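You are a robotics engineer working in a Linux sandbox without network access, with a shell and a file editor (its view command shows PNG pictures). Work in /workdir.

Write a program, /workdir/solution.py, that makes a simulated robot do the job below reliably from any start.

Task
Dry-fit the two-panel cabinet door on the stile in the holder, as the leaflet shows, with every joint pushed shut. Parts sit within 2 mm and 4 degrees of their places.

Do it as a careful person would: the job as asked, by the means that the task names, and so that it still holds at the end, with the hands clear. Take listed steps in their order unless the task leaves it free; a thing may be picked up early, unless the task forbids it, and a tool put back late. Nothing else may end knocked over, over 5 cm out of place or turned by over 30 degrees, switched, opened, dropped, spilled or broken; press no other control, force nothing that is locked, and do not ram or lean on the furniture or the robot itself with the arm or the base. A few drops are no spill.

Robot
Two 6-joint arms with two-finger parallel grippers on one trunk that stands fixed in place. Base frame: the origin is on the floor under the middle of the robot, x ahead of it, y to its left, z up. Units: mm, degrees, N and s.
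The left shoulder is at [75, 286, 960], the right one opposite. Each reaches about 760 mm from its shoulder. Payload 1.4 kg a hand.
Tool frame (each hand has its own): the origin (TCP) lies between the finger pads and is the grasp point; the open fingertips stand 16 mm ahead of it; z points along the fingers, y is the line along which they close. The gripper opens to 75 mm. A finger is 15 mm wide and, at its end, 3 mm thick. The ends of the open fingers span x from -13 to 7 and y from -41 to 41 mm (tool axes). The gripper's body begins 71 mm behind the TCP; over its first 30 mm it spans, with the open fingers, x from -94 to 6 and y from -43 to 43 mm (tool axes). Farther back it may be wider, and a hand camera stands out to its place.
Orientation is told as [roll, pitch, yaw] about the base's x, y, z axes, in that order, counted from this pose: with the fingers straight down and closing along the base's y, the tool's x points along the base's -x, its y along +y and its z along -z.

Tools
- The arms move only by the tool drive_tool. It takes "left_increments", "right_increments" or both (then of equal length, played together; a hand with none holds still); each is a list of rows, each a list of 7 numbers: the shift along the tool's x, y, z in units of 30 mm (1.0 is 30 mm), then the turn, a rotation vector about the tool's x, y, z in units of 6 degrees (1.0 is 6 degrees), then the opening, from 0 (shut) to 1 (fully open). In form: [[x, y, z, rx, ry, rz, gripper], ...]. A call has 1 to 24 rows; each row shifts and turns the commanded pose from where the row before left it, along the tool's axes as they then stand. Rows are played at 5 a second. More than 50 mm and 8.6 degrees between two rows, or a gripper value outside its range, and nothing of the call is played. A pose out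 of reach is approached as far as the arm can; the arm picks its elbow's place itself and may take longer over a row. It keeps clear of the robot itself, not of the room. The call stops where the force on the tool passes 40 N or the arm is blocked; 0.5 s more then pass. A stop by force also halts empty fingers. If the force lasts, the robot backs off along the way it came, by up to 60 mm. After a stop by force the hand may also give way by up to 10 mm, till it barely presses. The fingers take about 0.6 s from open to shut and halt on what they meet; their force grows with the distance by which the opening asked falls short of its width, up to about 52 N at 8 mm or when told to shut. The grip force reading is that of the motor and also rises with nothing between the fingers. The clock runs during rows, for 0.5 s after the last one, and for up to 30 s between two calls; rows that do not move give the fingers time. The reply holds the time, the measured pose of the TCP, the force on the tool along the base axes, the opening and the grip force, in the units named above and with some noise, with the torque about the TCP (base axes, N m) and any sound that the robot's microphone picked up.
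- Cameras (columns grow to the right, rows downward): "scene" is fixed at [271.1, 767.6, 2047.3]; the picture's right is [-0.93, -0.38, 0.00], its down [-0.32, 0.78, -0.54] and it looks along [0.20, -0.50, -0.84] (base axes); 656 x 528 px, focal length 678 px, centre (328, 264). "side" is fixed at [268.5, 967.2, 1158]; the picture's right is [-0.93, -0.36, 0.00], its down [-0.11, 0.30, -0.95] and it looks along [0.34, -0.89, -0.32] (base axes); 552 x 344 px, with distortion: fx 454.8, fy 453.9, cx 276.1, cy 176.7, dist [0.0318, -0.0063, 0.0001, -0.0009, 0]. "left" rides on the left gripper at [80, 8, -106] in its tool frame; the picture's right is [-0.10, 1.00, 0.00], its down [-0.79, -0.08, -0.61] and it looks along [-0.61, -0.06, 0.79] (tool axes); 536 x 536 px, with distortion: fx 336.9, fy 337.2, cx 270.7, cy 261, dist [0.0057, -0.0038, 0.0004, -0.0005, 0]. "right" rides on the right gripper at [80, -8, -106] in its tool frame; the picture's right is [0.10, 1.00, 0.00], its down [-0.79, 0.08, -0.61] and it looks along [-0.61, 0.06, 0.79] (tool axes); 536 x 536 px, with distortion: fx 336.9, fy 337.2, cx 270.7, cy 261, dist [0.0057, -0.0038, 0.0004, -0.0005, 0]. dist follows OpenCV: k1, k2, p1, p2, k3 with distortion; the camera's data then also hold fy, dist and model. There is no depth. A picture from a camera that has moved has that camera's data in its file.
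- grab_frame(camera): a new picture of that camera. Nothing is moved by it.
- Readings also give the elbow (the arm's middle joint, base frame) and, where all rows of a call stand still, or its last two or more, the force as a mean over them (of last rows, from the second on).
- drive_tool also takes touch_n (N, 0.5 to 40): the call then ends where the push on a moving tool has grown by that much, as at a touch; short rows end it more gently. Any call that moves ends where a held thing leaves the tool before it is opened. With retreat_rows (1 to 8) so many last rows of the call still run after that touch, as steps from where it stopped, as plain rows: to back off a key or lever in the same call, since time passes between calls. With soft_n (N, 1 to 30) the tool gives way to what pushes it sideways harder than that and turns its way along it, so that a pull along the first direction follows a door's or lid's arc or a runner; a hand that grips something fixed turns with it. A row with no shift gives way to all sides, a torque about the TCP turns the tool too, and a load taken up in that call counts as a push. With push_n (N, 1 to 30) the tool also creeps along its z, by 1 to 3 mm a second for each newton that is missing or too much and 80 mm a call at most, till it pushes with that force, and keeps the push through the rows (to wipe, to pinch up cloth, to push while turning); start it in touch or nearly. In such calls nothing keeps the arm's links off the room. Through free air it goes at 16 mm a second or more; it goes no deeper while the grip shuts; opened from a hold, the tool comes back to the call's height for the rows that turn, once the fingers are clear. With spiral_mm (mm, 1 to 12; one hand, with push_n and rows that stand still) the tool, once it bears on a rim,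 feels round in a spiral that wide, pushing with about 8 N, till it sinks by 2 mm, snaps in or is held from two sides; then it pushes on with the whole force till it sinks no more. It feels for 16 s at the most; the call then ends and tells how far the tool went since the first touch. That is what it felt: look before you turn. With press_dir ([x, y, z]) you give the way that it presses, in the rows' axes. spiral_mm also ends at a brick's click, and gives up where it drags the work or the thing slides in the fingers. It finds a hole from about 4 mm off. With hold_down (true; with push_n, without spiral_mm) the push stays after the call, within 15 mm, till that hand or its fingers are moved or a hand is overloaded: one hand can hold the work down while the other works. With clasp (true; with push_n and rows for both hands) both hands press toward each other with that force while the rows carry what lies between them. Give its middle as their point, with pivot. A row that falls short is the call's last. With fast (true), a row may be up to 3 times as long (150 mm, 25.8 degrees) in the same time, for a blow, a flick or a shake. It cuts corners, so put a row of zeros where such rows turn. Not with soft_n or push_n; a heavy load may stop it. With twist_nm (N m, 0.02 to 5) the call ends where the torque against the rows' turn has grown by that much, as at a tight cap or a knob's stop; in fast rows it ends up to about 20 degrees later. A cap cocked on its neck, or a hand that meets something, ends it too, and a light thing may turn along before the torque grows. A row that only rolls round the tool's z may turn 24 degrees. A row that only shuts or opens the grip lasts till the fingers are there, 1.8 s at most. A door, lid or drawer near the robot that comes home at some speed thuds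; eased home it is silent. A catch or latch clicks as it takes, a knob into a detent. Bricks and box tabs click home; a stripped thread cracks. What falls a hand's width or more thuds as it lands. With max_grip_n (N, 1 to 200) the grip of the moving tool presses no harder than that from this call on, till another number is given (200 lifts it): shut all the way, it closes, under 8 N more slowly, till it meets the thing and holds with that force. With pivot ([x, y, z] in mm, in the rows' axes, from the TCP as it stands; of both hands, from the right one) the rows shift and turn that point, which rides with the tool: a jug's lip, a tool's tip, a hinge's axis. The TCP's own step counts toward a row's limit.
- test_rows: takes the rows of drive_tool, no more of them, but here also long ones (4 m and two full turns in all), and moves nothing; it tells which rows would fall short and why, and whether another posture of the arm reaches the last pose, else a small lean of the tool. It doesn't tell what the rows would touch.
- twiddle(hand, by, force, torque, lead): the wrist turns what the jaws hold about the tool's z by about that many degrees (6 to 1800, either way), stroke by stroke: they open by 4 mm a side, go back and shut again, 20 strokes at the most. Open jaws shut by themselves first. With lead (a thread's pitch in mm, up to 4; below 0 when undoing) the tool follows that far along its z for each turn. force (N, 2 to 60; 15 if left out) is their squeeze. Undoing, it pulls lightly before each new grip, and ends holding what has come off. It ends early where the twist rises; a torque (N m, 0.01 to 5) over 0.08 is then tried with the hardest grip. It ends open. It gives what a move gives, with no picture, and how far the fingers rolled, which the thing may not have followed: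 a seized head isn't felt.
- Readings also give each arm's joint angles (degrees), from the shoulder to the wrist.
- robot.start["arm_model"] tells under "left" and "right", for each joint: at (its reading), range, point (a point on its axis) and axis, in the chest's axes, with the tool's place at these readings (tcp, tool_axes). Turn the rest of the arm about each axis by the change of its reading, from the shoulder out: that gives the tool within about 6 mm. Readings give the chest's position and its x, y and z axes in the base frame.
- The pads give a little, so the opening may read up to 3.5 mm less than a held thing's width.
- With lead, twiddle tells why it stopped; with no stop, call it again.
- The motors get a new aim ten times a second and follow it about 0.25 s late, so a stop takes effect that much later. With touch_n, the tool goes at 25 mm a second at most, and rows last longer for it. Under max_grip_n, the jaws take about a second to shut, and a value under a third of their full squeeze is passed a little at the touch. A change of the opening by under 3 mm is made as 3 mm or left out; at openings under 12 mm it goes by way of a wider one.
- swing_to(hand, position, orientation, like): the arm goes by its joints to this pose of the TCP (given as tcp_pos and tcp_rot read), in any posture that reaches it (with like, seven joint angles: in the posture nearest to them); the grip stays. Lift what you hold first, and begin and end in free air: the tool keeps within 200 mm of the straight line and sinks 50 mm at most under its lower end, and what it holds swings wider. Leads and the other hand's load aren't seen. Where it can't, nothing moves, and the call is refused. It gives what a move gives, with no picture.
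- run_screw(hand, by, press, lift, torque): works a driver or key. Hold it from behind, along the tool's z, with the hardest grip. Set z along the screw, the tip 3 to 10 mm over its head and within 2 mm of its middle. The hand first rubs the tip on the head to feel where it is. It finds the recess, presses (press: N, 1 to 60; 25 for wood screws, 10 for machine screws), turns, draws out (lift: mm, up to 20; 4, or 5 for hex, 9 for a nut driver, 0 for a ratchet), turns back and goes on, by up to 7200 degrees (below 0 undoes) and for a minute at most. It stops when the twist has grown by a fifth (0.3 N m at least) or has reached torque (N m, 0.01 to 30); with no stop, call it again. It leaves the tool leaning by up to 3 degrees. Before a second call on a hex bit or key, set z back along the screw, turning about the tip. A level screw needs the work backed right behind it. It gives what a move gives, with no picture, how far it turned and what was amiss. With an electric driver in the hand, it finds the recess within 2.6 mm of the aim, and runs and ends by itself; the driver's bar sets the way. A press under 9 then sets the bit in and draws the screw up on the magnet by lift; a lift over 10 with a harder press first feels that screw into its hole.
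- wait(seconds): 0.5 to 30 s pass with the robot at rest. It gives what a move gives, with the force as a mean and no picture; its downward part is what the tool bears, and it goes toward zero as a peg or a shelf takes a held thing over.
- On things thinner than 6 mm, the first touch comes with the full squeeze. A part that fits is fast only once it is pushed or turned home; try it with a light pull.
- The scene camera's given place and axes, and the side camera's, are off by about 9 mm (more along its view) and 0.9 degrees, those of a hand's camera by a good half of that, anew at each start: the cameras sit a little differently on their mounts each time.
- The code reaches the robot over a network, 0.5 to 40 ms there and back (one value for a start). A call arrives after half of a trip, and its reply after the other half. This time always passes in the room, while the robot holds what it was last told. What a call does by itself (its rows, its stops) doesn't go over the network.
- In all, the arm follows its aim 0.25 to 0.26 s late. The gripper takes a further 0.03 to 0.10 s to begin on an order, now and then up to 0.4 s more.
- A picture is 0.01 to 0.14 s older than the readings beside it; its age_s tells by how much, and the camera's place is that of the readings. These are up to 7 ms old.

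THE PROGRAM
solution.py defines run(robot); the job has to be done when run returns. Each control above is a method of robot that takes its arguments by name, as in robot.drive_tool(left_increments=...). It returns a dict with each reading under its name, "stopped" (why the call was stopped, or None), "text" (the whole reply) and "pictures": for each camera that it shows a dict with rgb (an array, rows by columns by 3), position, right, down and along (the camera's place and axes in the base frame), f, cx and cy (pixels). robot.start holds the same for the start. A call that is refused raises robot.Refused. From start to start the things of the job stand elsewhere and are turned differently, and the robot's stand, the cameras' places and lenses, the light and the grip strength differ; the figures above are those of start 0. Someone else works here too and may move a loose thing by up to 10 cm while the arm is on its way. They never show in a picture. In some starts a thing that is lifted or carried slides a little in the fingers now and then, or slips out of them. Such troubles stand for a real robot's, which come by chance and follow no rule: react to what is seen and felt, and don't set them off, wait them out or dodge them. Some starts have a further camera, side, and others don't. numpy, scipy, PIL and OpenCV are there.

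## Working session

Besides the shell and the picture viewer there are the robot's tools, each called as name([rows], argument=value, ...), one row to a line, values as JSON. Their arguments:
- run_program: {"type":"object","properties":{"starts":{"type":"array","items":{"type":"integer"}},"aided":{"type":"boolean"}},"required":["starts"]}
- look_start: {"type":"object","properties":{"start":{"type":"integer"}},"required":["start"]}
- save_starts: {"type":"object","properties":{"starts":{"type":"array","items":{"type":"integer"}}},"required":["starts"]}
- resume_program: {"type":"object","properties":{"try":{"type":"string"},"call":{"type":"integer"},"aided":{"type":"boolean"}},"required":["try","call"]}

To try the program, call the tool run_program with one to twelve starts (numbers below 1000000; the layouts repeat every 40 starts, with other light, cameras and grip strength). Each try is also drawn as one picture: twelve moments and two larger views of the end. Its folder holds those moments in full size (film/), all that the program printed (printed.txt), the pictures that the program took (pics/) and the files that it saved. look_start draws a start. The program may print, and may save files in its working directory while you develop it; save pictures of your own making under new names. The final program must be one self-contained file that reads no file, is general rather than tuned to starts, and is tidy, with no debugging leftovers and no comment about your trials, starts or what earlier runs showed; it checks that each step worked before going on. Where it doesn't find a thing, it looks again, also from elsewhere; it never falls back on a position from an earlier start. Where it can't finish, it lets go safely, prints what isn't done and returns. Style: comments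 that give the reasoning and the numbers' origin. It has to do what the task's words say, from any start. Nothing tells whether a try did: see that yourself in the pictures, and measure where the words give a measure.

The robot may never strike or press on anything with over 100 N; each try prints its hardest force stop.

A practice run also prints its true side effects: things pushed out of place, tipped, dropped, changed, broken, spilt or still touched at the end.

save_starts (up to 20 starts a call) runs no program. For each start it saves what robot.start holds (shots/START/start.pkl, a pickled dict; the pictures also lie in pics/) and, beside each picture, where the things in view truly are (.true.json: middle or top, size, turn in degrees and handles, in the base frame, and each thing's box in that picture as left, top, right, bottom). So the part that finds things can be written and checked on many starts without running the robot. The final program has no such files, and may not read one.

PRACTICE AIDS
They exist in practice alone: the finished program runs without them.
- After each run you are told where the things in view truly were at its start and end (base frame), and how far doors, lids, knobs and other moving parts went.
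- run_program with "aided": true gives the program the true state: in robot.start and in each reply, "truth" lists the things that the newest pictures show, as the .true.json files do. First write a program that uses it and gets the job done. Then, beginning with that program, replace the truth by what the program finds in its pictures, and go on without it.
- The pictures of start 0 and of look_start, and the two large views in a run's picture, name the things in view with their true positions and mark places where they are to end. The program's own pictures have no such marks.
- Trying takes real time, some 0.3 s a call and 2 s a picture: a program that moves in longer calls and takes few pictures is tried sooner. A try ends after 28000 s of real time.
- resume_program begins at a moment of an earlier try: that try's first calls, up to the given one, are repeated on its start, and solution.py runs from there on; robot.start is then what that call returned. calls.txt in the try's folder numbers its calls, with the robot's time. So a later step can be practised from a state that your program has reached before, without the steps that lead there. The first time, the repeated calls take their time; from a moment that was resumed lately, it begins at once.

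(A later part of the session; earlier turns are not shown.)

```bash
cd /workdir; W=150 ./trc 9 | awk -F'[][]' '$2>=298 && $2<=360' | cut -c1-130 | head -30; ./mo 9 136 $(W=150 ./trc 9 | awk -F'[][]' '$2==315' | grep -o 'L[0-9][0-9][0-9]' | head -1 | tr -d L) -s 0.8; cat src/c_vision.py
```

```text
[298] look L077 ['right'] True sup 0.90/239 | rail 0.95/66 [-0.1 0.1 0.6 0. 0.5 -0.3] cam 0.3/0.1 0.9s
[298] plan 0.7 right [0.1 11.2 -43.3 69.4 -69.8 69.4] 0.0 (0, 0)
[303] look L078 ['left', 'right'] True sup 0.84/552 | rail 0.86/182 [0. -0. 0. -0.6 -0.2 -0.3] | stile 0.81/139 [-0.3 0.1 0.2 -0. 
[303] line 7 [-0.5 2. 11.3 0.1 2. 11.]
[310] look L079 ['left', 'right'] True sup 0.84/554 | rail 0.85/183 [0.1 -0.1 -0.1 -0.1 -0.1 -0.3] | stile 0.82/140 [-0.2 0.1 0.2 
[310] line 4 [-0.2 -0.1 2.9 -0.4 -0.1 2.9]
[311] down [-2. 2.5 19.6 -2. 2.3 19.3] [0.3 0.6 0.4]
[315] look L080 ['left', 'right'] True sup 0.84/549 | rail 0.86/185 [-0.1 -0.1 0.1 -0.1 0.1 -0.3] | stile 0.80/133 [-0.3 0.1 0.2 -
[315] entered [-1.6 2.8 19.3 -1.6 2.3 19.3] [-0.3 -0.4 0.9] []
[318] look L081 ['left', 'right'] True sup 0.85/554 | rail 0.87/183 [-0.1 -0.1 0.1 -0.4 0.1 -0.3] | stile 0.82/140 [-0.2 0.1 0.2 0
[318] line 7 [4. 3.4 2.5 3.7 3.4 2.6]
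[325] look L082 ['left', 'right'] True sup 0.84/556 | rail 0.87/184 [0. -0.1 -0. -0.2 -0.1 -0.3] | stile 0.82/141 [-0.1 0.1 0.2 0.
[325] line 4 [0.9 0.8 3.6 0.8 0.8 3.6]
[332] look L083 ['left', 'right'] True sup 0.84/552 | rail 0.87/184 [-0. -0.1 0. 0.1 0. -0.3] | stile 0.80/137 [-0.1 0.1 0.2 -0. 0
[332] line 4 [0.9 0. -1. 0.7 0. -0.9]
[333] down [-1.5 1.6 19.5 -1.5 1.5 19.3] [-0.7 -2.1 0.3]
[337] look L084 ['left', 'right'] True sup 0.83/549 | rail 0.85/184 [0.1 -0.1 -0.1 -0.1 -0.1 -0.2] | stile 0.79/134 [-0.2 0.1 0.2 
[337] entered [-1. 2.4 19.3 -1. 2.2 19.] [0.9 0.1 1.9] []
[340] look L085 ['left', 'right'] True sup 0.83/543 | rail 0.86/182 [0. -0.1 -0. 0. 0.1 -0.3] | stile 0.80/134 [-0.2 0.1 0.2 -0.1 
[340] line 7 [0.5 0.2 -7.1 0.1 0.1 -7.1]
[345] look L086 ['left', 'right'] True sup 0.84/554 | rail 0.87/183 [-0.1 -0.1 0.1 -0.1 0. -0.3] | stile 0.82/140 [-0.2 0.1 0.2 -0
[345] line 4 [-0.2 -0.1 3.3 -0.1 -0.1 3.3]
[349] look L087 ['left', 'right'] True sup 0.84/549 | rail 0.87/183 [-0. -0.1 0. -0. 0. -0.3] | stile 0.82/138 [-0.2 0.1 0.2 -0. 0
[349] line 4 [0.6 -0.1 0. 0.5 -0.1 0.1]
[350] down [-1.3 2.1 18.8 -1.3 2. 18.8] [-1.7 -3.3 0.2]
[354] look L088 ['left', 'right'] True sup 0.83/545 | rail 0.85/184 [0.2 -0.1 -0.2 0.1 -0.2 -0.2] | stile 0.81/134 [-0.2 0.1 0.2 -
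[354] entered [-1.2 3.1 19.1 -1.2 2.7 19.] [-0.3 -0.1 0.2] []
[357] look L089 ['left', 'right'] True sup 0.84/548 | rail 0.87/183 [-0.1 -0.1 0. -0. 0.1 -0.3] | stile 0.80/137 [-0.2 0.1 0.2 -0.
[357] line 7 [4.5 1.7 -3.7 4.1 1.7 -3.7]


# ---------------------------------------------------------------------------
# Vision: the edges of known shapes are laid onto the edges in the pictures
# ---------------------------------------------------------------------------

class View:
    """One picture, with the best present estimate T of its camera's pose."""

    def __init__(self, picture):
        self.rgb = picture["rgb"]
        self.f = np.array([picture["f"], picture.get("fy", picture["f"])])
        self.centre = np.array([picture["cx"], picture["cy"]]) - 0.5
        self.dist = np.array(picture.get("dist", np.zeros(5)), float)
        u, _, v = np.linalg.svd(np.array([picture[k] for k in ("right", "down", "along")]).T)
        self.T = pose(u @ v, picture["position"])
        self.screens = []               # parts of the robot that may stand in the way
        # Brightness and two colour differences: shaded wood is no brighter than the bench,
        # but warmer.
        r, g, b = cv2.split(cv2.GaussianBlur(self.rgb.astype(np.float32), (0, 0), 0.7))
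        self.channels = cv2.merge([(r + g + b) / 3, r - b, (r + b) / 2 - g])
        self.slopes = [cv2.Sobel(self.channels, -1, *d, scale=1 / 8) for d in ((1, 0), (0, 1))]
        # In the shade all contrasts shrink with the brightness.
        self.gain = 180 / (30 + np.minimum(cv2.blur(self.channels[..., 0], (7, 7)), 170))

    def project(self, points):
        Q = (points - self.T[:3, 3]) @ self.T[:3, :3]
        depth = np.maximum(Q[..., 2], 1.0)
        x, y = Q[..., 0] / depth, Q[..., 1] / depth
        r = np.minimum(x * x + y * y, 2)
        k1, k2, p1, p2, _ = self.dist
        k = 1 + k1 * r + k2 * r * r
        return np.stack([x * k + 2 * p1 * x * y + p2 * (r + 2 * x * x),
                         y * k + 2 * p2 * x * y + p1 * (r + 2 * y * y)], -1) * self.f + self.centre

    def shows(self, points, border=3):
        uv = self.project(points)
        size = np.array(self.rgb.shape[1::-1])
        ahead = (points - self.T[:3, 3]) @ self.T[:3, 2] > 25
        return ahead & ((uv > border) & (uv < size - 1 - border)).all(-1)


def first_hit(eye, points, bodies, grow=-0.15):
    """Where each ray from the eye first meets a body; 1 is the place of the ray's point."""
    first = np.full(len(points), np.inf)
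    for body in bodies:
        back = inv(body.T)
        origin = apply(back, eye)
        rays = apply(back, points) - origin
        for planes in body.shape.planes:
            height = planes[:, :3] @ origin + planes[:, 3] - grow
            rate = rays @ planes[:, :3].T
            t = -height / np.where(np.abs(rate) < 1e-9, 1e-9, rate)
            enter = np.where(rate <= -1e-9, t, -np.inf).max(1)
            leave = np.where(rate > -1e-9, t, np.inf).min(1)
            first = np.where((enter < leave) & (enter > 0), np.minimum(first, enter), first)
    return first


class Edges:
    """The edge samples of one body that one view should show."""

    def __init__(self, view, body, scene):
        self.view, self.body = view, body
        shape, T, eye = body.shape, body.T, view.T[:3, 3]
        sight = unit(apply(inv(T), eye) - shape.point)
        facing1, facing2 = (sight * shape.n1).sum(1), (sight * shape.n2).sum(1)
        rim = shape.into.any(1)
        P = apply(T, shape.point)
        keep = (np.maximum(facing1, facing2) > np.where(rim, 0.2, 0.02)) & view.shows(P)
        # An edge within the outline goes if it is blunt, or if a face beside it is seen edge on.
        blunt = ((shape.n1 * shape.n2).sum(1) > 0.39) & (norm(shape.n1 - shape.n2) > 0.1)
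        least = np.minimum(facing1, facing2)
        keep &= (least <= 0) | ((least > 0.04) & ~blunt)
        index = np.flatnonzero(keep)
        solids = scene if body in scene else scene + [body]
        index = index[(first_hit(eye, P[index], solids) > 1)
                      & (first_hit(eye, P[index], view.screens, 0.8) > 1)]
        self.P, R = P[index], T[:3, :3]
        self.uv = view.project(self.P)
        along = view.project(self.P + shape.step[index] @ R.T) - self.uv
        self.normal = unit(along[:, ::-1] * [1, -1])
        self.rate = np.stack([((view.project(self.P + 0.1 * e) - self.uv) * self.normal).sum(1) * 10
                              for e in EYE], 1)
        # The normal is made to point off the wood: out of the outline, or into a hollow.
        outward = np.where(rim[index, None], shape.into[index], (shape.n1 + shape.n2)[index]) @ R.T
        flip = np.where((self.rate * outward).sum(1) < 0, -1, 1)[:, None]
        self.normal, self.rate = self.normal * flip, self.rate * flip
        self.outline = outline = least[index] <= 0
        beside = self.P + unit(self.rate) * (2.5 / np.maximum(norm(self.rate), 0.1))[:, None]
        to_bench = (TABLE - eye[2]) / np.minimum(beside[:, 2] - eye[2], -1e-6)
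        on_bench = (to_bench < 4) & np.isinf(first_hit(eye, beside, solids))
        self.darker_outside = rim[index] | (outline & on_bench & (shape.colour != "brown"))
        self.weight = np.minimum(norm(along) / 4, 1) * np.where(rim[index] | outline, 1.0, 0.6)

    def profiles(self, offsets):
        """Edge strength across each sample at the given offsets in pixels, and the gain there."""
        if not len(self.P):
            return np.zeros((2, 0, len(offsets)))
        where = (self.uv[:, None] + offsets[:, None] * self.normal[:, None]).astype(np.float32)
        gx, gy = [cv2.remap(g, where, None, cv2.INTER_LINEAR) for g in self.view.slopes]
        nx, ny = self.normal.T.astype(np.float32)[:, :, None, None]
        across = gx * nx + gy * ny
        strength = norm(across)
        wrong = norm(gy * nx - gx * ny) > 0.5 * strength
        wrong |= self.darker_outside[:, None] & (across[..., 0] + across[..., 1] > 0)
        faint = 1.8 if self.body.shape.colour == "brown" else 1       # dark wood on a dark bench
        return np.array([np.where(wrong, 0.1 * strength, strength),
                         faint * cv2.remap(self.view.gain, where, None, cv2.INTER_NEAREST)])


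class Freedom:
    """Views and bodies that may be off together: by spread @ x in a frame, with x ~ N(0, 1)."""

    def __init__(self, members, frame, spread, vital=True):
        spread = np.array(spread, float)
        self.members, self.frame = members, frame.copy()
        self.vital = vital              # a look is of no use unless it bears these members out
        self.spread = np.diag(spread)[:, spread > 0] if spread.ndim == 1 else spread
        self.x = np.zeros(self.spread.shape[1])

    def motion(self):
        return self.frame @ exp6(self.spread @ self.x) @ inv(self.frame)

    def jacobian(self, edges):
        sign = (edges.body in self.members) - (edges.view in self.members)
        R, origin = self.frame[:3, :3], self.frame[:3, 3]
        turning = np.cross(edges.P - origin, edges.rate) * DEG
        return sign * np.hstack([edges.rate @ R, turning @ R]) @ self.spread


def on_bench(body, mm, degrees):
    return Freedom([body], pose(EYE, body.T[:3, 3]), [mm, mm, 0, 0, 0, degrees])


def in_space(member, mm, degrees):
    return Freedom([member], member.T, [mm] * 3 + [degrees] * 3)


class Fit:
    """Moves the members of the freedoms to where the edges of `bodies` match the views best."""

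    STEP = 0.5                          # pixels between two samples of a profile
    CLUSTER = 0.2                       # neighbouring samples err together, so each counts less

    def __init__(self, views, bodies, scene, freedoms, reach=12):
        self.views, self.bodies, self.scene, self.freedoms = views, bodies, scene, freedoms
        self.origin = {m: m.T for f in freedoms for m in f.members}
        self.x = np.zeros(sum(len(f.x) for f in freedoms))
        self.rng = np.random.default_rng(0)
        while reach > 5:
            self.improve(reach, starts=40)
            reach = reach / 2.5
        self.improve(4)
        self.improve(2.5)

    def place(self, x):
        self.x, at = x, 0
        for member, T in self.origin.items():
            member.T = T
        for freedom in self.freedoms:
            freedom.x = x[at:at + len(freedom.x)]
            at += len(freedom.x)
            motion = freedom.motion()
            for member in freedom.members:
                member.T = motion @ member.T

    def improve(self, reach, starts=1):
        """One linearised round: find the peaks across all edges, then the x that meets most."""
        self.edges = [Edges(v, b, self.scene) for v in self.views for b in self.bodies]
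        offsets = np.arange(-int(reach) - 1, int(reach) + 1.01, self.STEP)
        profile, gain = np.concatenate([e.profiles(offsets) for e in self.edges], 1)
        weight = np.concatenate([e.weight for e in self.edges])
        size = len(self.x)
        self.matched, self.information, self.score = np.zeros(len(weight)), np.eye(size), 0.0
        if not len(weight):
            return
        J = np.vstack([np.hstack([f.jacobian(e) for f in self.freedoms] + [e.P[:, :0]])
                       for e in self.edges])
        peak_at, peak_trust = self.nearest_peaks(profile, gain, offsets)
        rows = np.arange(len(weight))

        def lookup(dx):
            moved = dx @ J.T
            column = np.clip((moved - offsets[0]) / self.STEP + 0.5, 0, len(offsets) - 1).astype(int)
            return peak_at[rows, column] - moved, peak_trust[rows, column] * weight

        def merit(dx, width):
            miss, trust = lookup(dx)
            prior = ((self.x + dx) ** 2).sum(1) / 2
            return (trust / (1 + (miss / width) ** 2)).sum(1) - prior / 0.6

        dx, widths = np.zeros((1, size)), (1.2, 0.8, 0.6, 0.5)
        if starts > 1 and size:
            # Starting guesses follow the prior, cut down to what the profiles can tell.
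            spread = np.eye(size) + J.T @ (J * weight[:, None]) / weight.sum() * 12 / reach ** 2
            dx = self.rng.normal(size=(1200, size)) @ np.linalg.cholesky(np.linalg.inv(spread)).T
            dx[0] = 0
            rank = merit(dx, 1 + reach / 12)
            rank[0] = np.inf
            dx = dx[np.argsort(-rank)[:starts]]
            widths = np.geomspace(1 + reach / 8, 0.7, 7)
        for width in widths:
            miss, trust = lookup(dx)
            w = trust / (1 + (miss / (1.5 * width)) ** 2) ** 2 * self.CLUSTER / width ** 2
            H = np.swapaxes(J * w[:, :, None], 1, 2) @ J + np.eye(size)
            dx = dx + np.linalg.solve(H, ((w * miss) @ J - self.x - dx)[..., None])[..., 0]
        merits = merit(dx, 0.9)
        best = int(np.argmax(merits))
        miss, trust = lookup(dx[best:best + 1])
        self.matched = (trust / (1 + (miss / 1.2) ** 4))[0]
        self.information, self.score = H[best], merits[best]
        self.place(self.x + dx[best])

    def nearest_peaks(self, profile, gain, offsets):
        """For each offset the most attractive peak near it, and how far to trust that peak."""
        left, mid, right = profile[:, :-2], profile[:, 1:-1], profile[:, 2:]
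        height = np.where((mid >= left) & (mid > right) & (mid > 2), mid * gain[:, 1:-1], 0)
        place = offsets[1:-1] + self.STEP / 2 * (left - right) / np.minimum(left - 2 * mid + right,
                                                                            -1e-6)
        # Wood grain gives slopes of up to about 5 levels a pixel, true edges mostly over 12.
        trust = np.minimum(height / 12, 1) ** 1.5 * np.sqrt(
            height / np.maximum(cv2.dilate(height, np.ones((1, 13))), 1e-6))
        order = np.argsort(-height, axis=1)[:, :min(2 + len(offsets) // 10, 10)]
        place, trust = (np.take_along_axis(a, order, 1)[:, None] for a in (place, trust))
        pick = (trust / (1.5 + np.abs(place - offsets[:, None]))).argmax(2)
        return (np.take_along_axis(place[:, 0], pick, 1), np.take_along_axis(trust[:, 0], pick, 1))

    def support(self, bodies=None, view=None):
        """The share of the expected edge length that was found, and that length in samples."""
        found = expected = at = 0
        for e in self.edges:
            if (bodies is None or e.body in bodies) and view in (None, e.view):
                found += self.matched[at:at + len(e.weight)].sum()
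                expected += e.weight.sum()
            at += len(e.weight)
        return found / max(expected, 1e-6), expected

    def evidence(self, bodies):
        """Edge found less edge missed, for telling rival poses of the bodies apart."""
        share, length = self.support(bodies)
        return (share - 0.4) * length

    def covariance(self, freedom):
        """Of the freedom's shift and turn, in its own frame."""
        at = sum(len(f.x) for f in self.freedoms[:self.freedoms.index(freedom)])
        part = slice(at, at + len(freedom.x))
        return freedom.spread @ np.linalg.inv(self.information)[part, part] @ freedom.spread.T
```

View /workdir/dev/m.png

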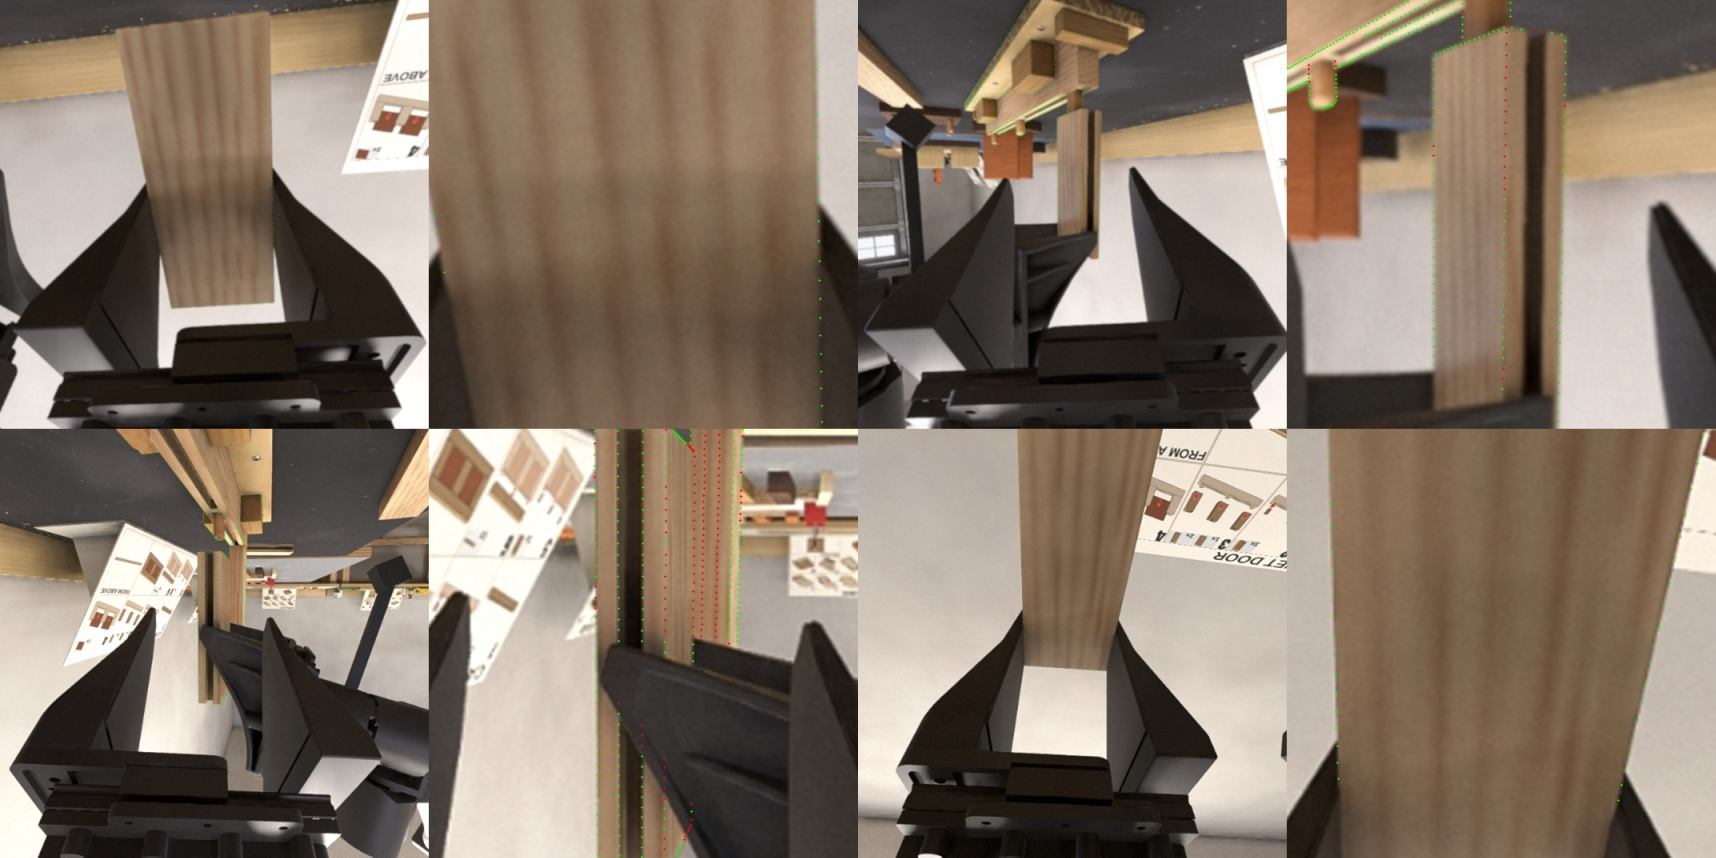

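```bash
cd /workdir; cat src/k_finding.py; W=220 ./trc 9 | grep 'examine\|] ev \|] find ' | cut -c1-200 | head -30
```

```text
# ---------------------------------------------------------------------------
# Finding things anywhere on the bench
# ---------------------------------------------------------------------------

BENCH = np.array([(-275, -640), (400, 640)])        # the bench top, measured from the holder
REACHED = np.array([(400, -250), (750, 250)])       # where a holder can be that both arms reach
FOUND = 0.42                                        # true finds have a merit of 0.5 to 0.9
MOUNTING = np.array([9, 9, 15, 0.9, 0.9, 0.9])       # how far a room's camera is off its data
UNKNOWN = 0.35                                      # the share of any colour where nothing is seen


def ramp(value, low, high):
    return np.clip((value - low) / (high - low), 0, 1)


def materials(view, centre):
    """How much each pixel looks like each material. The grey bench sets the white balance."""
    rgb = cv2.GaussianBlur(view.rgb.astype(np.float32), (0, 0), 1.0) + 1
    spots = np.column_stack(grid(range(-200, 300, 10), range(-560, 561, 10), [TABLE])) + (*centre, 0)
    u, v = view.project(spots[view.shows(spots)]).astype(int).T
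    samples = rgb[v, u][np.argsort(rgb[v, u].sum(1))]
    rgb /= np.median(samples[len(samples) // 10:len(samples) * 6 // 10], axis=0)
    light, (r, g, b) = rgb.mean(2), np.moveaxis(rgb / rgb.sum(2, keepdims=True), 2, 0)
    # Against the bench, r - b is 0.06 to 0.2 for wood and over 0.26 for the stained panels.
    orange, red = ramp(r - b, 0.21, 0.27), ramp(r - g, 0.32, 0.4)
    wood = ramp(r - b, 0.035, 0.075) * (1 - orange)
    return {"wood": wood * ramp(light, 1.1, 1.9), "beech": ramp(r - b, 0.06, 0.1) * ramp(light, 1.3, 2.0),
            "brown": wood * (1 - ramp(light, 1.9, 2.4)), "orange": orange * (1 - red),
            "white": (1 - ramp(r - b, 0.1, 0.16)) * ramp(light, 1.6, 2.4)}


def sample(view, image, points):
    """The image's values where the points are seen (... x n x 3)."""
    uv = view.project(points.astype(np.float32)).astype(np.float32).reshape(-1, points.shape[-2], 2)
    values = [cv2.remap(image, uv[at:at + 30000], None, cv2.INTER_NEAREST, borderValue=UNKNOWN)
              for at in range(0, len(uv), 30000)]
    return np.concatenate(values).reshape(points.shape[:-1])


def carried(group, motion):
    """Copies of a group of bodies, moved; the first carries the others."""
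    copies = [copy.copy(body) for body in group]
    for body in copies:
        body.T, body.carrier = motion @ body.T, None if body is copies[0] else copies[0]
    return copies


def surface(body):
    """Points spread over a body's top, or over its face if it is a sheet."""
    points = np.column_stack(grid(*[np.linspace(-0.75, 0.75, 3 + int(h / 60)) * h
                                    for h in body.shape.half])) + body.shape.middle
    if body.shape is LEAFLET:
        points[:, 1] = 0.57 * points[:, 2] - 96
    points = apply(body.T, points)
    if body.shape is not LEAFLET and body.carrier is None:
        points[:, 2] = apply(body.T, body.shape.hulls[0])[:, 2].max()
    elif body.carrier:
        points = points[points[:, 2] > points[:, 2].mean() + 1]
    return np.unique(points.round(), axis=0)


class Search:
    """Looks through one picture. What known bodies cover counts neither for nor against a find."""

    def __init__(self, cell, view):
        self.cell, self.view = cell, view
        centre = cell.holder.T[:2, 3] if cell.holder else REACHED.mean(0)
        self.colours, self.area = materials(view, centre), BENCH + centre if cell.holder else REACHED

    def uncovered(self):
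        covered = np.zeros(self.view.rgb.shape[:2], np.uint8)
        for body in self.cell.bodies + self.view.screens:
            for hull in body.shape.hulls:
                points = apply(body.T, hull)
                if (apply(inv(self.view.T), points)[:, 2] > 5).all():
                    cv2.fillConvexPoly(covered, cv2.convexHull(
                        self.view.project(points).round().astype(np.int32)), 1)
        return {name: np.where(covered, UNKNOWN, image) for name, image in self.colours.items()}

    def filling(self, colours, group, places):
        """How well the bodies' own colours fill them, with the group shifted to each place."""
        return np.mean([sample(self.view, colours[body.shape.colour], surface(body) + places[:, None])
                        .mean(1) for body in group], 0)

    def guesses(self, colours, group, count):
        """The likeliest places for a group: its colours lie inside its outline, and not outside."""
        view, found, kept = copy.copy(self.view), [], []
        view.screens, size = [], norm(group[0].shape.half[:2] if group[0].shape is LEAFLET
                                      else group[0].shape.half)
        step = np.clip(size / 12, 3, 12)
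        places = np.column_stack(grid(*(np.arange(*ends, step) for ends in self.area.T), [0]))
        middle = sample(view, cv2.dilate(colours[group[-1].shape.colour], np.ones((9, 9))),
                        (places + group[0].T[:3, 3] + Z * group[0].shape.middle[2])[:, None])
        places = places[(middle[:, 0] >= UNKNOWN) | (len(group) > 1)]
        eye, sight = view.T[:3, 3], view.T[:3, 2]
        ahead = (eye + sight * (TABLE - eye[2]) / min(sight[2], -0.3)) * (1, 1, 0)
        lopsided = norm(sum(body.T[:2, 3] for body in group)) > 12      # a tray that is partly empty
        for yaw in np.arange(-180, 180 * lopsided, min(step / size / DEG, 15)) if len(places) else ():
            turned = carried(group, pose(rz(yaw)))
            filled = self.filling(colours, turned, places)
            index = np.argsort(-filled)[:1500]
            near, score = places[index], filled[index] / 2
            probe = carried(turned, shift(*ahead))
            for body in probe:
                edges = Edges(view, body, probe)
                index = np.flatnonzero(edges.outline)
                index = index[::len(index) // 36 + 1]
                for sign in (1, -1) if len(index) else ():
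                    points = edges.P[index] - ahead - sign * 0.75 * step * unit(edges.rate[index])
                    score += sign / len(probe) * sample(view, colours[body.shape.colour],
                                                        points + near[:, None]).mean(1)
            found += [(score[i], *near[i, :2], yaw) for i in np.argsort(-score)[:60]]
        for _, x, y, yaw in sorted(found, reverse=True):
            if len(kept) < count and all(np.hypot(x - a, y - b) + abs(np.sin((yaw - c) * DEG)) * size
                                         > 2 * step for a, b, c in kept):
                kept.append((x, y, yaw))
                yield carried(group, pose(rz(yaw), (x, y, 0)))

    def merit(self, group, colours, mm=6):
        """Fits a group to the picture; near 1 if all its edges and its colours are there."""
        lead = group[0]
        freedom = Freedom(group, pose(EYE, lead.T[:3, 3]),
                          [mm, mm, mm / 6, 0.3, 0.3, min(mm, 9) / norm(lead.shape.half) / DEG])
        scene = list(dict.fromkeys(self.cell.bodies + group))
        share, length = Fit([self.view], group, scene, [freedom], mm).support()
        return share * length / (length + 2) * np.sqrt(self.filling(colours, group, 0 * EYE)[0])

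    def gone(self, group):
        """Whether a group should show in the picture, and does not."""
        points, eye = surface(group[0]), self.view.T[:3, 3]
        others = [body for body in self.cell.bodies if body not in group] + self.view.screens
        if (self.view.shows(points) & (first_hit(eye, points, others) > 1)).mean() < 0.6:
            return False
        before = [body.T for body in group]
        merit = self.merit(group, self.colours, 5 if group[0].examined else 12)
        moved = norm(before[0][:3, 3] - group[0].T[:3, 3])
        if merit < 0.5 or moved > 4: say('still', group[0].name, '%.2f' % merit, moved.round())
        if group[0].examined and moved < 8:     # what the hands' cameras told is more exact
            for body, T in zip(group, before):
                body.T = T
        else:
            group[0].examined = False
        return merit < 0.7 * FOUND

    def find(self, group, least=FOUND):
        """Puts the group at the best of its likely places, in any of its stances."""
        colours, cell = self.uncovered(), self.cell
        lead = group[0]
        rivals = [(self.merit(guess, colours, max(6, norm(lead.shape.half) / 12)), guess)
                  for stance in stances(group)
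                  for guess in self.guesses(colours, stance, 4 if cell.holder else 12)]
        rivals = [(merit, guess) for merit, guess in rivals if not overlaps(core(guess[0]), cell.bodies) and (
            not isinstance(lead, Part) or abs(at_rest(cell, guess[0]) - guess[0].T)[2, 3] < 7)]
        # A part may also be in the seat that is next to be filled, or have dropped back into its tray.
        places = [(seat.T, None) for seat in cell.open_seats()[:1] if seat.kind.shape is lead.shape]
        if isinstance(lead, Part) and lead.home and lead.home[0] in cell.bodies:
            places.append((lead.home[0].T @ lead.home[1], lead.home[0]))
        for T, tray in places:
            guess = [Body(lead.name, lead.shape, T, tray)]
            if not overlaps(core(guess[0]), [body for body in cell.bodies if body.shape is lead.shape]):
                rivals.append((self.merit(guess, self.colours, 1.5), guess))
        merit, found = max(rivals, key=lambda rival: rival[0], default=(0, None))
        say('find', group[0].name, '%.2f' % merit, found and log6(found[0].T))
        if merit > least:
            for body, twin in zip(group, found):
                body.T = twin.T
            lead.carrier = found[0].carrier
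            cell.bodies += group
            cell.missing[:] = [other for other in cell.missing if other[0] is not lead]


def stances(group):
    """The ways in which a group can rest on the bench, each placed at the origin."""
    lead = group[0]
    if not isinstance(lead, Part):
        return [carried(group, shift(z=lead.T[2, 3]) @ inv(lead.T))]
    turns = (rx(90), EYE) if lead.shape in (STILE, PANEL) else (rx(90), EYE, ry(90))
    return [[Body(lead.name, lead.shape, pose(R, Z * (TABLE + up + np.abs(R[2]) @ lead.shape.half)))]
            for R in turns for up in ((0, PLATE) if lead.shape is STILE else (0,))]


def core(body):
    axis = body.shape.half.argmax()
    return apply(body.T, body.shape.middle
                 + np.outer(np.linspace(-0.8, 0.8, 20), EYE[axis] * body.shape.half))


def at_rest(cell, body):
    """The body's pose when it is set down on the bench, or on the holder's plate if it is over it."""
    over = (np.abs(apply(inv(cell.holder.T), core(body))[:, :2]) < HOLDER.half[:2]).all(1).any()
    height = TABLE + PLATE * over + np.abs(body.T[2, :3]) @ body.shape.half
    return shift(z=height - body.T[2, 3]) @ body.T


def fixed_view(cell, camera):
    """A picture from a camera of the room, which is first set right against what is well known."""
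    view = cell.picture(camera)
    known = [body for body in cell.bodies if (body.carrier or body).examined]
    share = 0.5 if camera in cell.cameras else 1.0
    view.T = cell.cameras.get(camera, view.T)
    if known:
        fit = Fit([view], known, cell.bodies, [Freedom([view], view.T, share * MOUNTING)], 25 * share)
        if fit.support()[0] < 0.4:
            fit.place(0 * fit.x)
    cell.cameras[camera] = view.T
    return view


def searches(cell):
    """One picture after the other: from the room's cameras, then from the hands'."""
    for camera in ("scene", "side"):
        if camera in cell.robot.start["pictures"]:
            yield Search(cell, fixed_view(cell, camera))
    patches = ((200, 300), (-90, 300), (110, 0), (-90, 0), (-90, -330), (150, -330))
    for x, y in patches if cell.holder else ():
        arm = cell.right if y < 0 else cell.left
        with contextlib.suppress(Setback):
            cell.park(arm.other)
            calibrate(cell, arm)
            points = cell.holder.T[:3, 3] + (x, y, 0) + corners((-90, -130, -30), (90, 130, -30))
            cell.watch(arm, points, dips=(40, 52, 64), ranges=(340, 420, 500))
            views = [cell.view(arm)]
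            cell.look([arm], views=views)
            yield Search(cell, views[0])


def survey(cell):
    """Checks that everything is still where it was, and searches for what is not."""
    for arm in cell.arms:
        cell.park(arm)
    for count, search in enumerate(searches(cell)):
        for body in cell.leaders() if count == 0 else ():
            if search.gone(cell.group(body)):
                cell.lose(body)
        # Big things come first, as a small one may look like a piece of a big one.
        for group in sorted(cell.missing, key=lambda group: -norm(group[0].shape.half)):
            search.find(group)
        if not cell.missing:
            break
    needed = [group[0].name for group in cell.missing if group[-1].shape not in (BLOCK, STAND)]
    if needed:
        raise Setback("not found: " + ", ".join(needed))
    for arm in cell.arms:
        calibrate(cell, arm)
    for body in sorted(cell.leaders(), key=lambda body: body.T[1, 3]):
        if not body.examined and body.shape is not LEAFLET:
            examine(cell, body)


def find_holder(cell):
    """All else is measured from the holder, so an error in its place does no harm."""
    holder = Body("holder", HOLDER, shift(z=TABLE + 34.5))
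    cell.missing.append([holder])
    for arm in cell.arms:
        cell.park(arm)
    for search in searches(cell):
        search.find([holder], 0.75 * FOUND)
        if holder in cell.bodies:
            break
    else:
        cell.missing.clear()
        raise Setback("the holder is not found")
    view, level = search.view, pose(rz(log6(holder.T)[5]), (*holder.T[:2, 3], TABLE + 34.5))
    view.T, holder.T = level @ inv(holder.T) @ view.T, level
    Fit([view], [holder], [holder], [on_bench(holder, 30, 3), Freedom([view], view.T, MOUNTING)], 6)
    cell.holder, cell.seats, holder.examined = holder, seats(holder), True
    # Other people's benches adjoin on both sides, and odds and ends stand along the back.
    x, y, _ = holder.T[:3, 3]
    cell.keep_out += [zone((x - 300, y + side * 650, 0), (x + 500, y + side * 1400, 930))
                      for side in (-1, 1)] + [zone((x + 300, y - 650, 0), (x + 900, y + 650, 1500))]
    cell.unseen = [zone((x + 40, y - 650, 0), (x + 300, y + 650, 1010)),
                   zone((x - 100, y - 650, 0), (x + 300, y + 650, 890))]


def calibrate(cell, arm):
    """Learns where the arm's camera and fingers truly are, from five views of the holder."""
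    postures = []
    while len(arm.sightings) < 5:
        cell.park(arm.other)
        if not arm.sightings and not postures:
            cell.find_fingers(arm)
        if len(postures) == 10:
            raise Setback(f"the {arm.name} camera does not find the holder")
        cell.watch(arm, apply(cell.holder.T, np.outer((-150, -50, 50, 150), X)), fresh=postures,
                   ranges=(190, 260, 340, 420))
        postures.append(arm.q)
        cell.look([arm], [], 30 if arm.sightings else 70)


def rivals(cell, part):
    """All the ways in which a part that was seen from afar may truly lie, with their freedoms."""
    axis = part.shape.half.argmax()
    kinds = (NARROW_KIND, WIDE_KIND) if part.name == "rail" else (part.kind,)
    start = part.T
    for kind, roll in itertools.product(kinds, range(0, 360, 30)):
        rolled = start @ pose(turn(axis, roll))
        if roll < 180 or kind in (STILE_KIND, NARROW_KIND):
            part.kind, part.T = kind, rolled
            if roll % 90 == 0:
                part.T = at_rest(cell, part)
                yield cell.resting(part, 5), 1.0
            # It may also be propped up on something, which is less likely.
            part.T = rolled
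            yield Freedom([part], rolled, [5, 5, 5, *(3 + 6 * EYE[axis])]), 0.93


def examine(cell, body):
    """A close look from the side shows just how a thing lies, and which face has the grooves."""
    group, postures, single = cell.group(body), [], isinstance(body, Part)
    arms = sorted(cell.arms, key=lambda arm: -arm.side * (body.T[1, 3] - cell.holder.T[1, 3]))
    for arm in (arms[0], arms[0], arms[1], arms[0]):
        cell.park(arm.other)
        try:
            cell.watch(arm, np.vstack([apply(b.T, b.shape.vertices) for b in group]), fresh=postures,
                       across=[body.T[:3, body.shape.half.argmax()] * single], dips=(40, 52, 64),
                       ranges=(220, 280, 350, 420))
        except Setback:
            continue
        postures.append(arm.q)
        views = [cell.view(arm)]
        cell.look([arm], views=views)
        fit = Fit(views, group, cell.bodies, cell.loose(body, 12), 45)
        share, clear = fit.support()[0], True
        if single:
            results = []
            for freedom, likelihood in rivals(cell, body):
                trial = Fit(views, group, cell.bodies, [freedom], 14)
                results.append((trial.evidence(group) * likelihood, trial.support()[0], body.kind, body.T))
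            evidence, share, body.kind, body.T = max(results, key=lambda result: result[0])
            margin = min(evidence - e for e, _, kind, T in results
                         if kind is not body.kind or kind.flip_between(T, body.T, 40) is None)
            clear = margin > 0.02 * evidence + 1
            say('   ', 'ev %.0f margin %.1f' % (evidence, margin), body.shape.half)
        say('examine', body.name, arm.name, 'share %.2f' % share, log6(body.T)); show(views, group, cell.bodies)
        if share < (0.65 if single else 0.45):      # the trays are dark, so their edges are faint
            fit.place(0 * fit.x)
        elif clear:
            body.examined = True
            return
    cell.lose(body)
    raise Setback(f"the {body.name} is not seen clearly")
[5] find holder 0.72 [563.1 50.3 770.6 0.3 0.2 -89.1]
[6] find leaflet 0.93 [834.8 456.9 746.6 -0.5 0.3 -85.8]
[6] find stile 0.95 [652.2 104. 762.7 0. -0. -76.7]
[6] find stile 0.93 [387.2 44.7 749.4 75. -59.6 -59.5]
[6] find block 0.77 [452.4 -260.7 748.8 -0. 0. -87.]
[6] find stand 0.80 [645.8 -301.8 752.8 0.2 -0.1 -120.5]
[6] find rail 0.68 [419.4 373.3 750.1 64.4 -76.4 -76.4]
[6] find rail 0.87 [524.8 495.4 750. 64. -77. -77.]
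[6] find rail 0.63 [407. 284.9 749.9 66.1 -74. -74.]
[43] examine stand right share 0.86 [647.7 -306.2 753.2 0. -0.5 -120.7]
[45] examine block right share 0.90 [448. -264.1 748.8 -0.4 -0.2 -86.6]
[47] ev 181 margin 30.9 [180. 10. 22.5]
[47] examine stile right share 0.83 [386. 44.9 750.6 75.2 -59.7 -59.4]
[52] ev 226 margin 94.2 [180. 10. 22.5]
[52] examine stile left share 0.98 [651.9 104.4 763. 0.2 -0.2 -76.7]
[54] ev 87 margin 22.1 [22.5 10. 65.]
[54] examine rail left share 0.98 [405.5 286. 750.4 -72.1 -64.5 64.1]
[56] ev 74 margin 27.4 [28. 10. 65.]
[56] examine rail left share 0.74 [418.8 380. 752.1 64.2 -76.1 -76.8]
[58] ev 92 margin 15.0 [22.5 10. 65.]
[58] examine rail left share 0.83 [524.1 503.6 752.5 64.2 -76.4 -77.2]
```

```bash
cd /workdir; sed -n 95,181p src/b_shapes.py
```

```text
                shape.edge((floor, lip, z), (sx * half, lip, z), end, end)
                shape.edge((floor, 0, z), (floor, lip, z), end, end)
    for z in (-65, 65):
        shape.hollow(-10.4, 10.4, 4.25, z)
    return shape.done()


def holder_shape():
    """The origin is where the middle of the seated stile is; the plate's top is 22.5 below."""
    shape, floor = Shape(5.0), -22.5
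    shape.box((-197.5, -45, floor - PLATE), (197.5, 45, floor))
    for s in (-1, 1):
        x0, x1 = sorted((80.4 * s, 140 * s))
        shape.box((x0, 10.4, floor), (x1, 33.7, floor + 30))
        shape.box((x0, -33.7, floor), (x1, -10.4, floor + 30))
        x0, x1 = sorted((181.2 * s, 195.4 * s))
        shape.box((x0, -30, floor), (x1, 30, floor + 15.8))
    return shape.done()


def lofted_shape(rings, spacing, colour):
    """A convex solid from a stack of polygons, each with the same number of corners."""
    ends = [np.tile(unit(a.mean(0) - b.mean(0)), (len(a), 1)) for a, b in (rings[:2], rings[:1:-1])]
    faces = [unit(np.cross(np.roll(a, -1, 0) - a, b - a)) for a, b in zip(rings, rings[1:])]
    faces = [ends[0], *faces, ends[1]]
    shape = Shape(spacing, colour).solid(np.vstack(rings))
    for k, ring in enumerate(rings):
        for i in range(len(ring)):
            shape.edge(ring[i], ring[(i + 1) % len(ring)], faces[k][i], faces[k + 1][i])
            if k + 1 < len(rings):
                shape.edge(ring[i], rings[k + 1][i], faces[k + 1][i - 1], faces[k + 1][i])
    return shape.done()


def tenon_shape():
    """20 x 8 x 39 mm, of eight-sided section, tapering by 1.3 mm toward both ends."""
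    def ring(w, t, bevel, z):
        half = [(w, t - bevel), (w - bevel, t), (bevel - w, t), (-w, t - bevel)]
        return np.array([(s * x, s * y, z) for s in (1, -1) for x, y in half])

    return lofted_shape([ring(8.7, 2.8, 1.6, -19.5), ring(10, 4, 2.3, -16.8), ring(10, 4, 2.3, 16.8),
                         ring(8.7, 2.8, 1.6, 19.5)], 2.0, "beech")


def panel_shape():
    """121 x 6 x 144 mm; over the last 4 mm all round, both faces slope to a 3 mm edge."""
    ring = np.array([(1, 0, -1), (-1, 0, -1), (-1, 0, 1), (1, 0, 1)])
    return lofted_shape([ring * (60.5 - inset, 0, 72 - inset) + y * Y
                         for y, inset in ((-3, 4), (-1.5, 0), (1.5, 0), (3, 4))], 4.0, "orange")


def leaflet_shape():
    """An A3 card that leans back by 30 degrees on a prop; the origin is on the bench."""
    shape = Shape(10.0, "white")
    rim = np.array([(-210, -96, 0), (210, -96, 0), (210, 52, 259), (-210, 52, 259)])
    face = unit(np.cross(rim[1] - rim[0], rim[2] - rim[1]))
    for a, b in zip(rim, np.roll(rim, -1, 0)):
        out = 0.01 * unit(np.cross(b - a, face))
        shape.edge(a, b, out + face, out - face)
    shape.solid(np.vstack([rim, rim - face])).done()
    shape.middle, shape.half = bounds(corners((-210, -96, 0), (210, 97, 265)))
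    shape.boxes = [bounds(corners((-210, 0.57 * z - 96, 0), (210, 97 - z / 7, z + 22)))
                   for z in range(0, 250, 22)]
    return shape


def block_shape(size, colour=None):
    half = np.array(size) / 2
    return Shape(colour=colour).box(-half, half).done()


STILE = stile_shape()
NARROW_RAIL = rail_shape(45, (1,))
WIDE_RAIL = rail_shape(56, (-1, 1))
HOLDER = holder_shape()
PANEL = panel_shape()
BLOCK = block_shape((116, 140, 18), "brown")
STAND = block_shape((150, 100, 26), "brown")
LEAFLET = leaflet_shape()
TENON = tenon_shape()


class Body:
    def __init__(self, name, shape, T, carrier=None):
        self.name, self.shape, self.T = name, shape, T
        self.examined = False           # whether a hand's camera has seen it where it is now
        self.carrier = carrier          # the block or stand that it stands in
```

```bash
cd /workdir; W=100 ./trc 9 | awk -F'[][]' '$2>=52 && $2<=58 || $2>=271 && $2<=298' | cut -c1-110; ls runs/028_start9/pics | awk -F_ '$1>=53 && $1<=58' | head; sed -n 72,99p src/b_shapes.py; cat dev/t14.py | head -20
```

```text
[52] look L017 ['left'] True sup 0.88/323 cam 0.8/0.2 0.1s
[52] ev 226 margin 94.2 [180. 10. 22.5]
[52] examine stile left share 0.98 [651.9 104.4 763. 0.2 -0.2 -76.7]
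[52] show L018
[54] look L019 ['left'] True sup 0.88/44 cam 2.4/0.4 0.1s
[54] ev 87 margin 22.1 [22.5 10. 65.]
[54] examine rail left share 0.98 [405.5 286. 750.4 -72.1 -64.5 64.1]
[54] show L020
[56] look L021 ['left'] False sup 0.00/0 cam 0.0/0.0 0.0s
[56] ev 74 margin 27.4 [28. 10. 65.]
[56] examine rail left share 0.74 [418.8 380. 752.1 64.2 -76.1 -76.8]
[56] show L022
[58] look L023 ['left'] False sup 0.00/0 cam 0.0/0.0 0.0s
[58] ev 92 margin 15.0 [22.5 10. 65.]
[58] examine rail left share 0.83 [524.1 503.6 752.5 64.2 -76.4 -77.2]
[58] show L024
[58] show L025
[58] plan 0.9 left [-7. 0. 20.1 0. 150. -0.] 20.0 (0, 0)
[271] show L071
[271] plan 2.3 left [0. -11. 0. -69.3 -69.3 -69.3] 0.0 None
[274] look L072 ['left'] True sup 0.88/239 | rail 0.94/135 [0.9 -0.1 0.2 -0. 0.2 0.2] cam 0.8/0.4 0.
[278] look L073 ['left'] True sup 0.88/179 | rail 0.92/122 [-0.5 0. 0.1 -0. 0.1 0.1] cam 0.7/0.2 0.1
[280] clamped 44.5 [-0.4 -0. -0.5 -0. 0.1 -0.]
[282] look L074 ['left'] True sup 0.90/203 | rail 0.93/121 [0.1 0.2 0.1 0.1 0. 0.] cam 0.7/0.2 0.8s
[282] plan 2.3 left [-0.2 -11.6 -0.4 -69.3 -69.2 -69.4] 0.0 None
[288] look L075 ['right'] True sup 0.89/341 | rail 0.91/82 [-2.5 2.3 0.4 -0.3 -0. 0.3] cam 0.7/0.2 0
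[292] look L076 ['right'] True sup 0.88/287 | rail 0.93/84 [0. 0.1 -0.1 0.1 -0.1 0.1] cam 0.3/0.1 0.
[298] look L077 ['right'] True sup 0.90/239 | rail 0.95/66 [-0.1 0.1 0.6 0. 0.5 -0.3] cam 0.3/0.1 0.
[298] plan 0.7 right [0.1 11.2 -43.3 69.4 -69.8 69.4] 0.0 (0, 0)
053_right.json
053_right.png
056_right.json
056_right.png
058_right.json
058_right.png
    """x along the stile, y through its thickness, the mortises in the +z face."""
    shape = Shape().box((-180, -10, -22.5), (180, 10, 22.5))
    for x in MORTISES:
        shape.hollow(x - 10.4, x + 10.4, 4.25, 22.5)
    for x in BAYS:
        shape.hollow(x - 61.5, x + 61.5, 3.45, 22.5)
    return shape.done()


def rail_shape(width, grooves):
    """x across the rail, y through its thickness, z along it; a single groove is on +x."""
    shape, half = Shape(3.0), width / 2
    shape.solid(corners((-half, -10, -65), (half, 10, 65)))
    for sx, sy in itertools.product((-1, 1), (-1, 1)):
        shape.edge((sx * half, sy * 10, -65), (sx * half, sy * 10, 65), sx * X, sy * Y)
        lip, floor = (3.45 * sy, sx * (half - 8.6)) if sx in grooves else (0, None)
        if lip:
            shape.edge((sx * half, lip, -65), (sx * half, lip, 65), sx * X, sx * X, -sy * Y)
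        for sz in (-1, 1):
            z, end = 65 * sz, sz * Z
            shape.edge((0, sy * 10, z), (sx * half, sy * 10, z), sy * Y, end)
            shape.edge((sx * half, lip, z), (sx * half, sy * 10, z), sx * X, end)
            if lip:
                shape.edge((floor, lip, z), (sx * half, lip, z), end, end)
                shape.edge((floor, 0, z), (floor, lip, z), end, end)
    for z in (-65, 65):
        shape.hollow(-10.4, 10.4, 4.25, z)
    return shape.done()
from sim import *
import core as C
from PIL import Image
def pic(run,n,cam):
    d=json.load(open(f'/workdir/runs/{run}/pics/{n:03d}_{cam}.json')); d['rgb']=np.array(Image.open(f'/workdir/runs/{run}/pics/{n:03d}_{cam}.png').convert('RGB')); return d
def panel(L,t):
    ring=lambda y,b: np.array([(60.5-b,y,b-72),(b-60.5,y,b-72),(b-60.5,y,72-b),(60.5-b,y,72-b)])
    rings=[ring(-3,L),ring(-t,0),ring(t,0),ring(3,L)]
    faces = [unit(np.cross(np.roll(a, -1, 0) - a, b - a)) for a, b in zip(rings, rings[1:])]
    faces = [np.tile(-Y, (4, 1)), *faces, np.tile(Y, (4, 1))]
    shape = Shape(2.0, "orange").solid(np.vstack(rings))
    for k, i in itertools.product(range(4), range(4)):
        if norm(faces[k][i]-faces[k+1][i])>.01:
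            shape.edge(rings[k][i], rings[k][(i + 1) % 4], faces[k][i], faces[k + 1][i])
        if k < 3: shape.edge(rings[k][i], rings[k + 1][i], faces[k + 1][i - 1], faces[k + 1][i])
    return shape.done()
if __name__=='__main__':
    v=View(pic('024_start36',563,'right')); v.T=np.eye(4)
    # corners read off the enlarged picture: near face bevel start, top near, top far (camera-side end), then the far end
    pts=np.array([(217,158),(249,162),(280,157),(163,500),(181,499)])/3+(210,80)-1/3
```

```bash
cd /workdir/runs/028_start9; python3 -c "
import cv2,numpy as np,glob
ims=[cv2.imread(f) for f in ['L020.jpg','L024.jpg']]
ims=[cv2.resize(i,(700,700)) for i in ims]
l=[cv2.resize(cv2.imread(f)[:536,:536],(350,350)) for f in ['L072.jpg','L074.jpg','L075.jpg','L077.jpg']]
cv2.imwrite('/workdir/dev/m.png',np.vstack([np.hstack(ims),np.hstack(l)]))"
```

```text
(no output)
```

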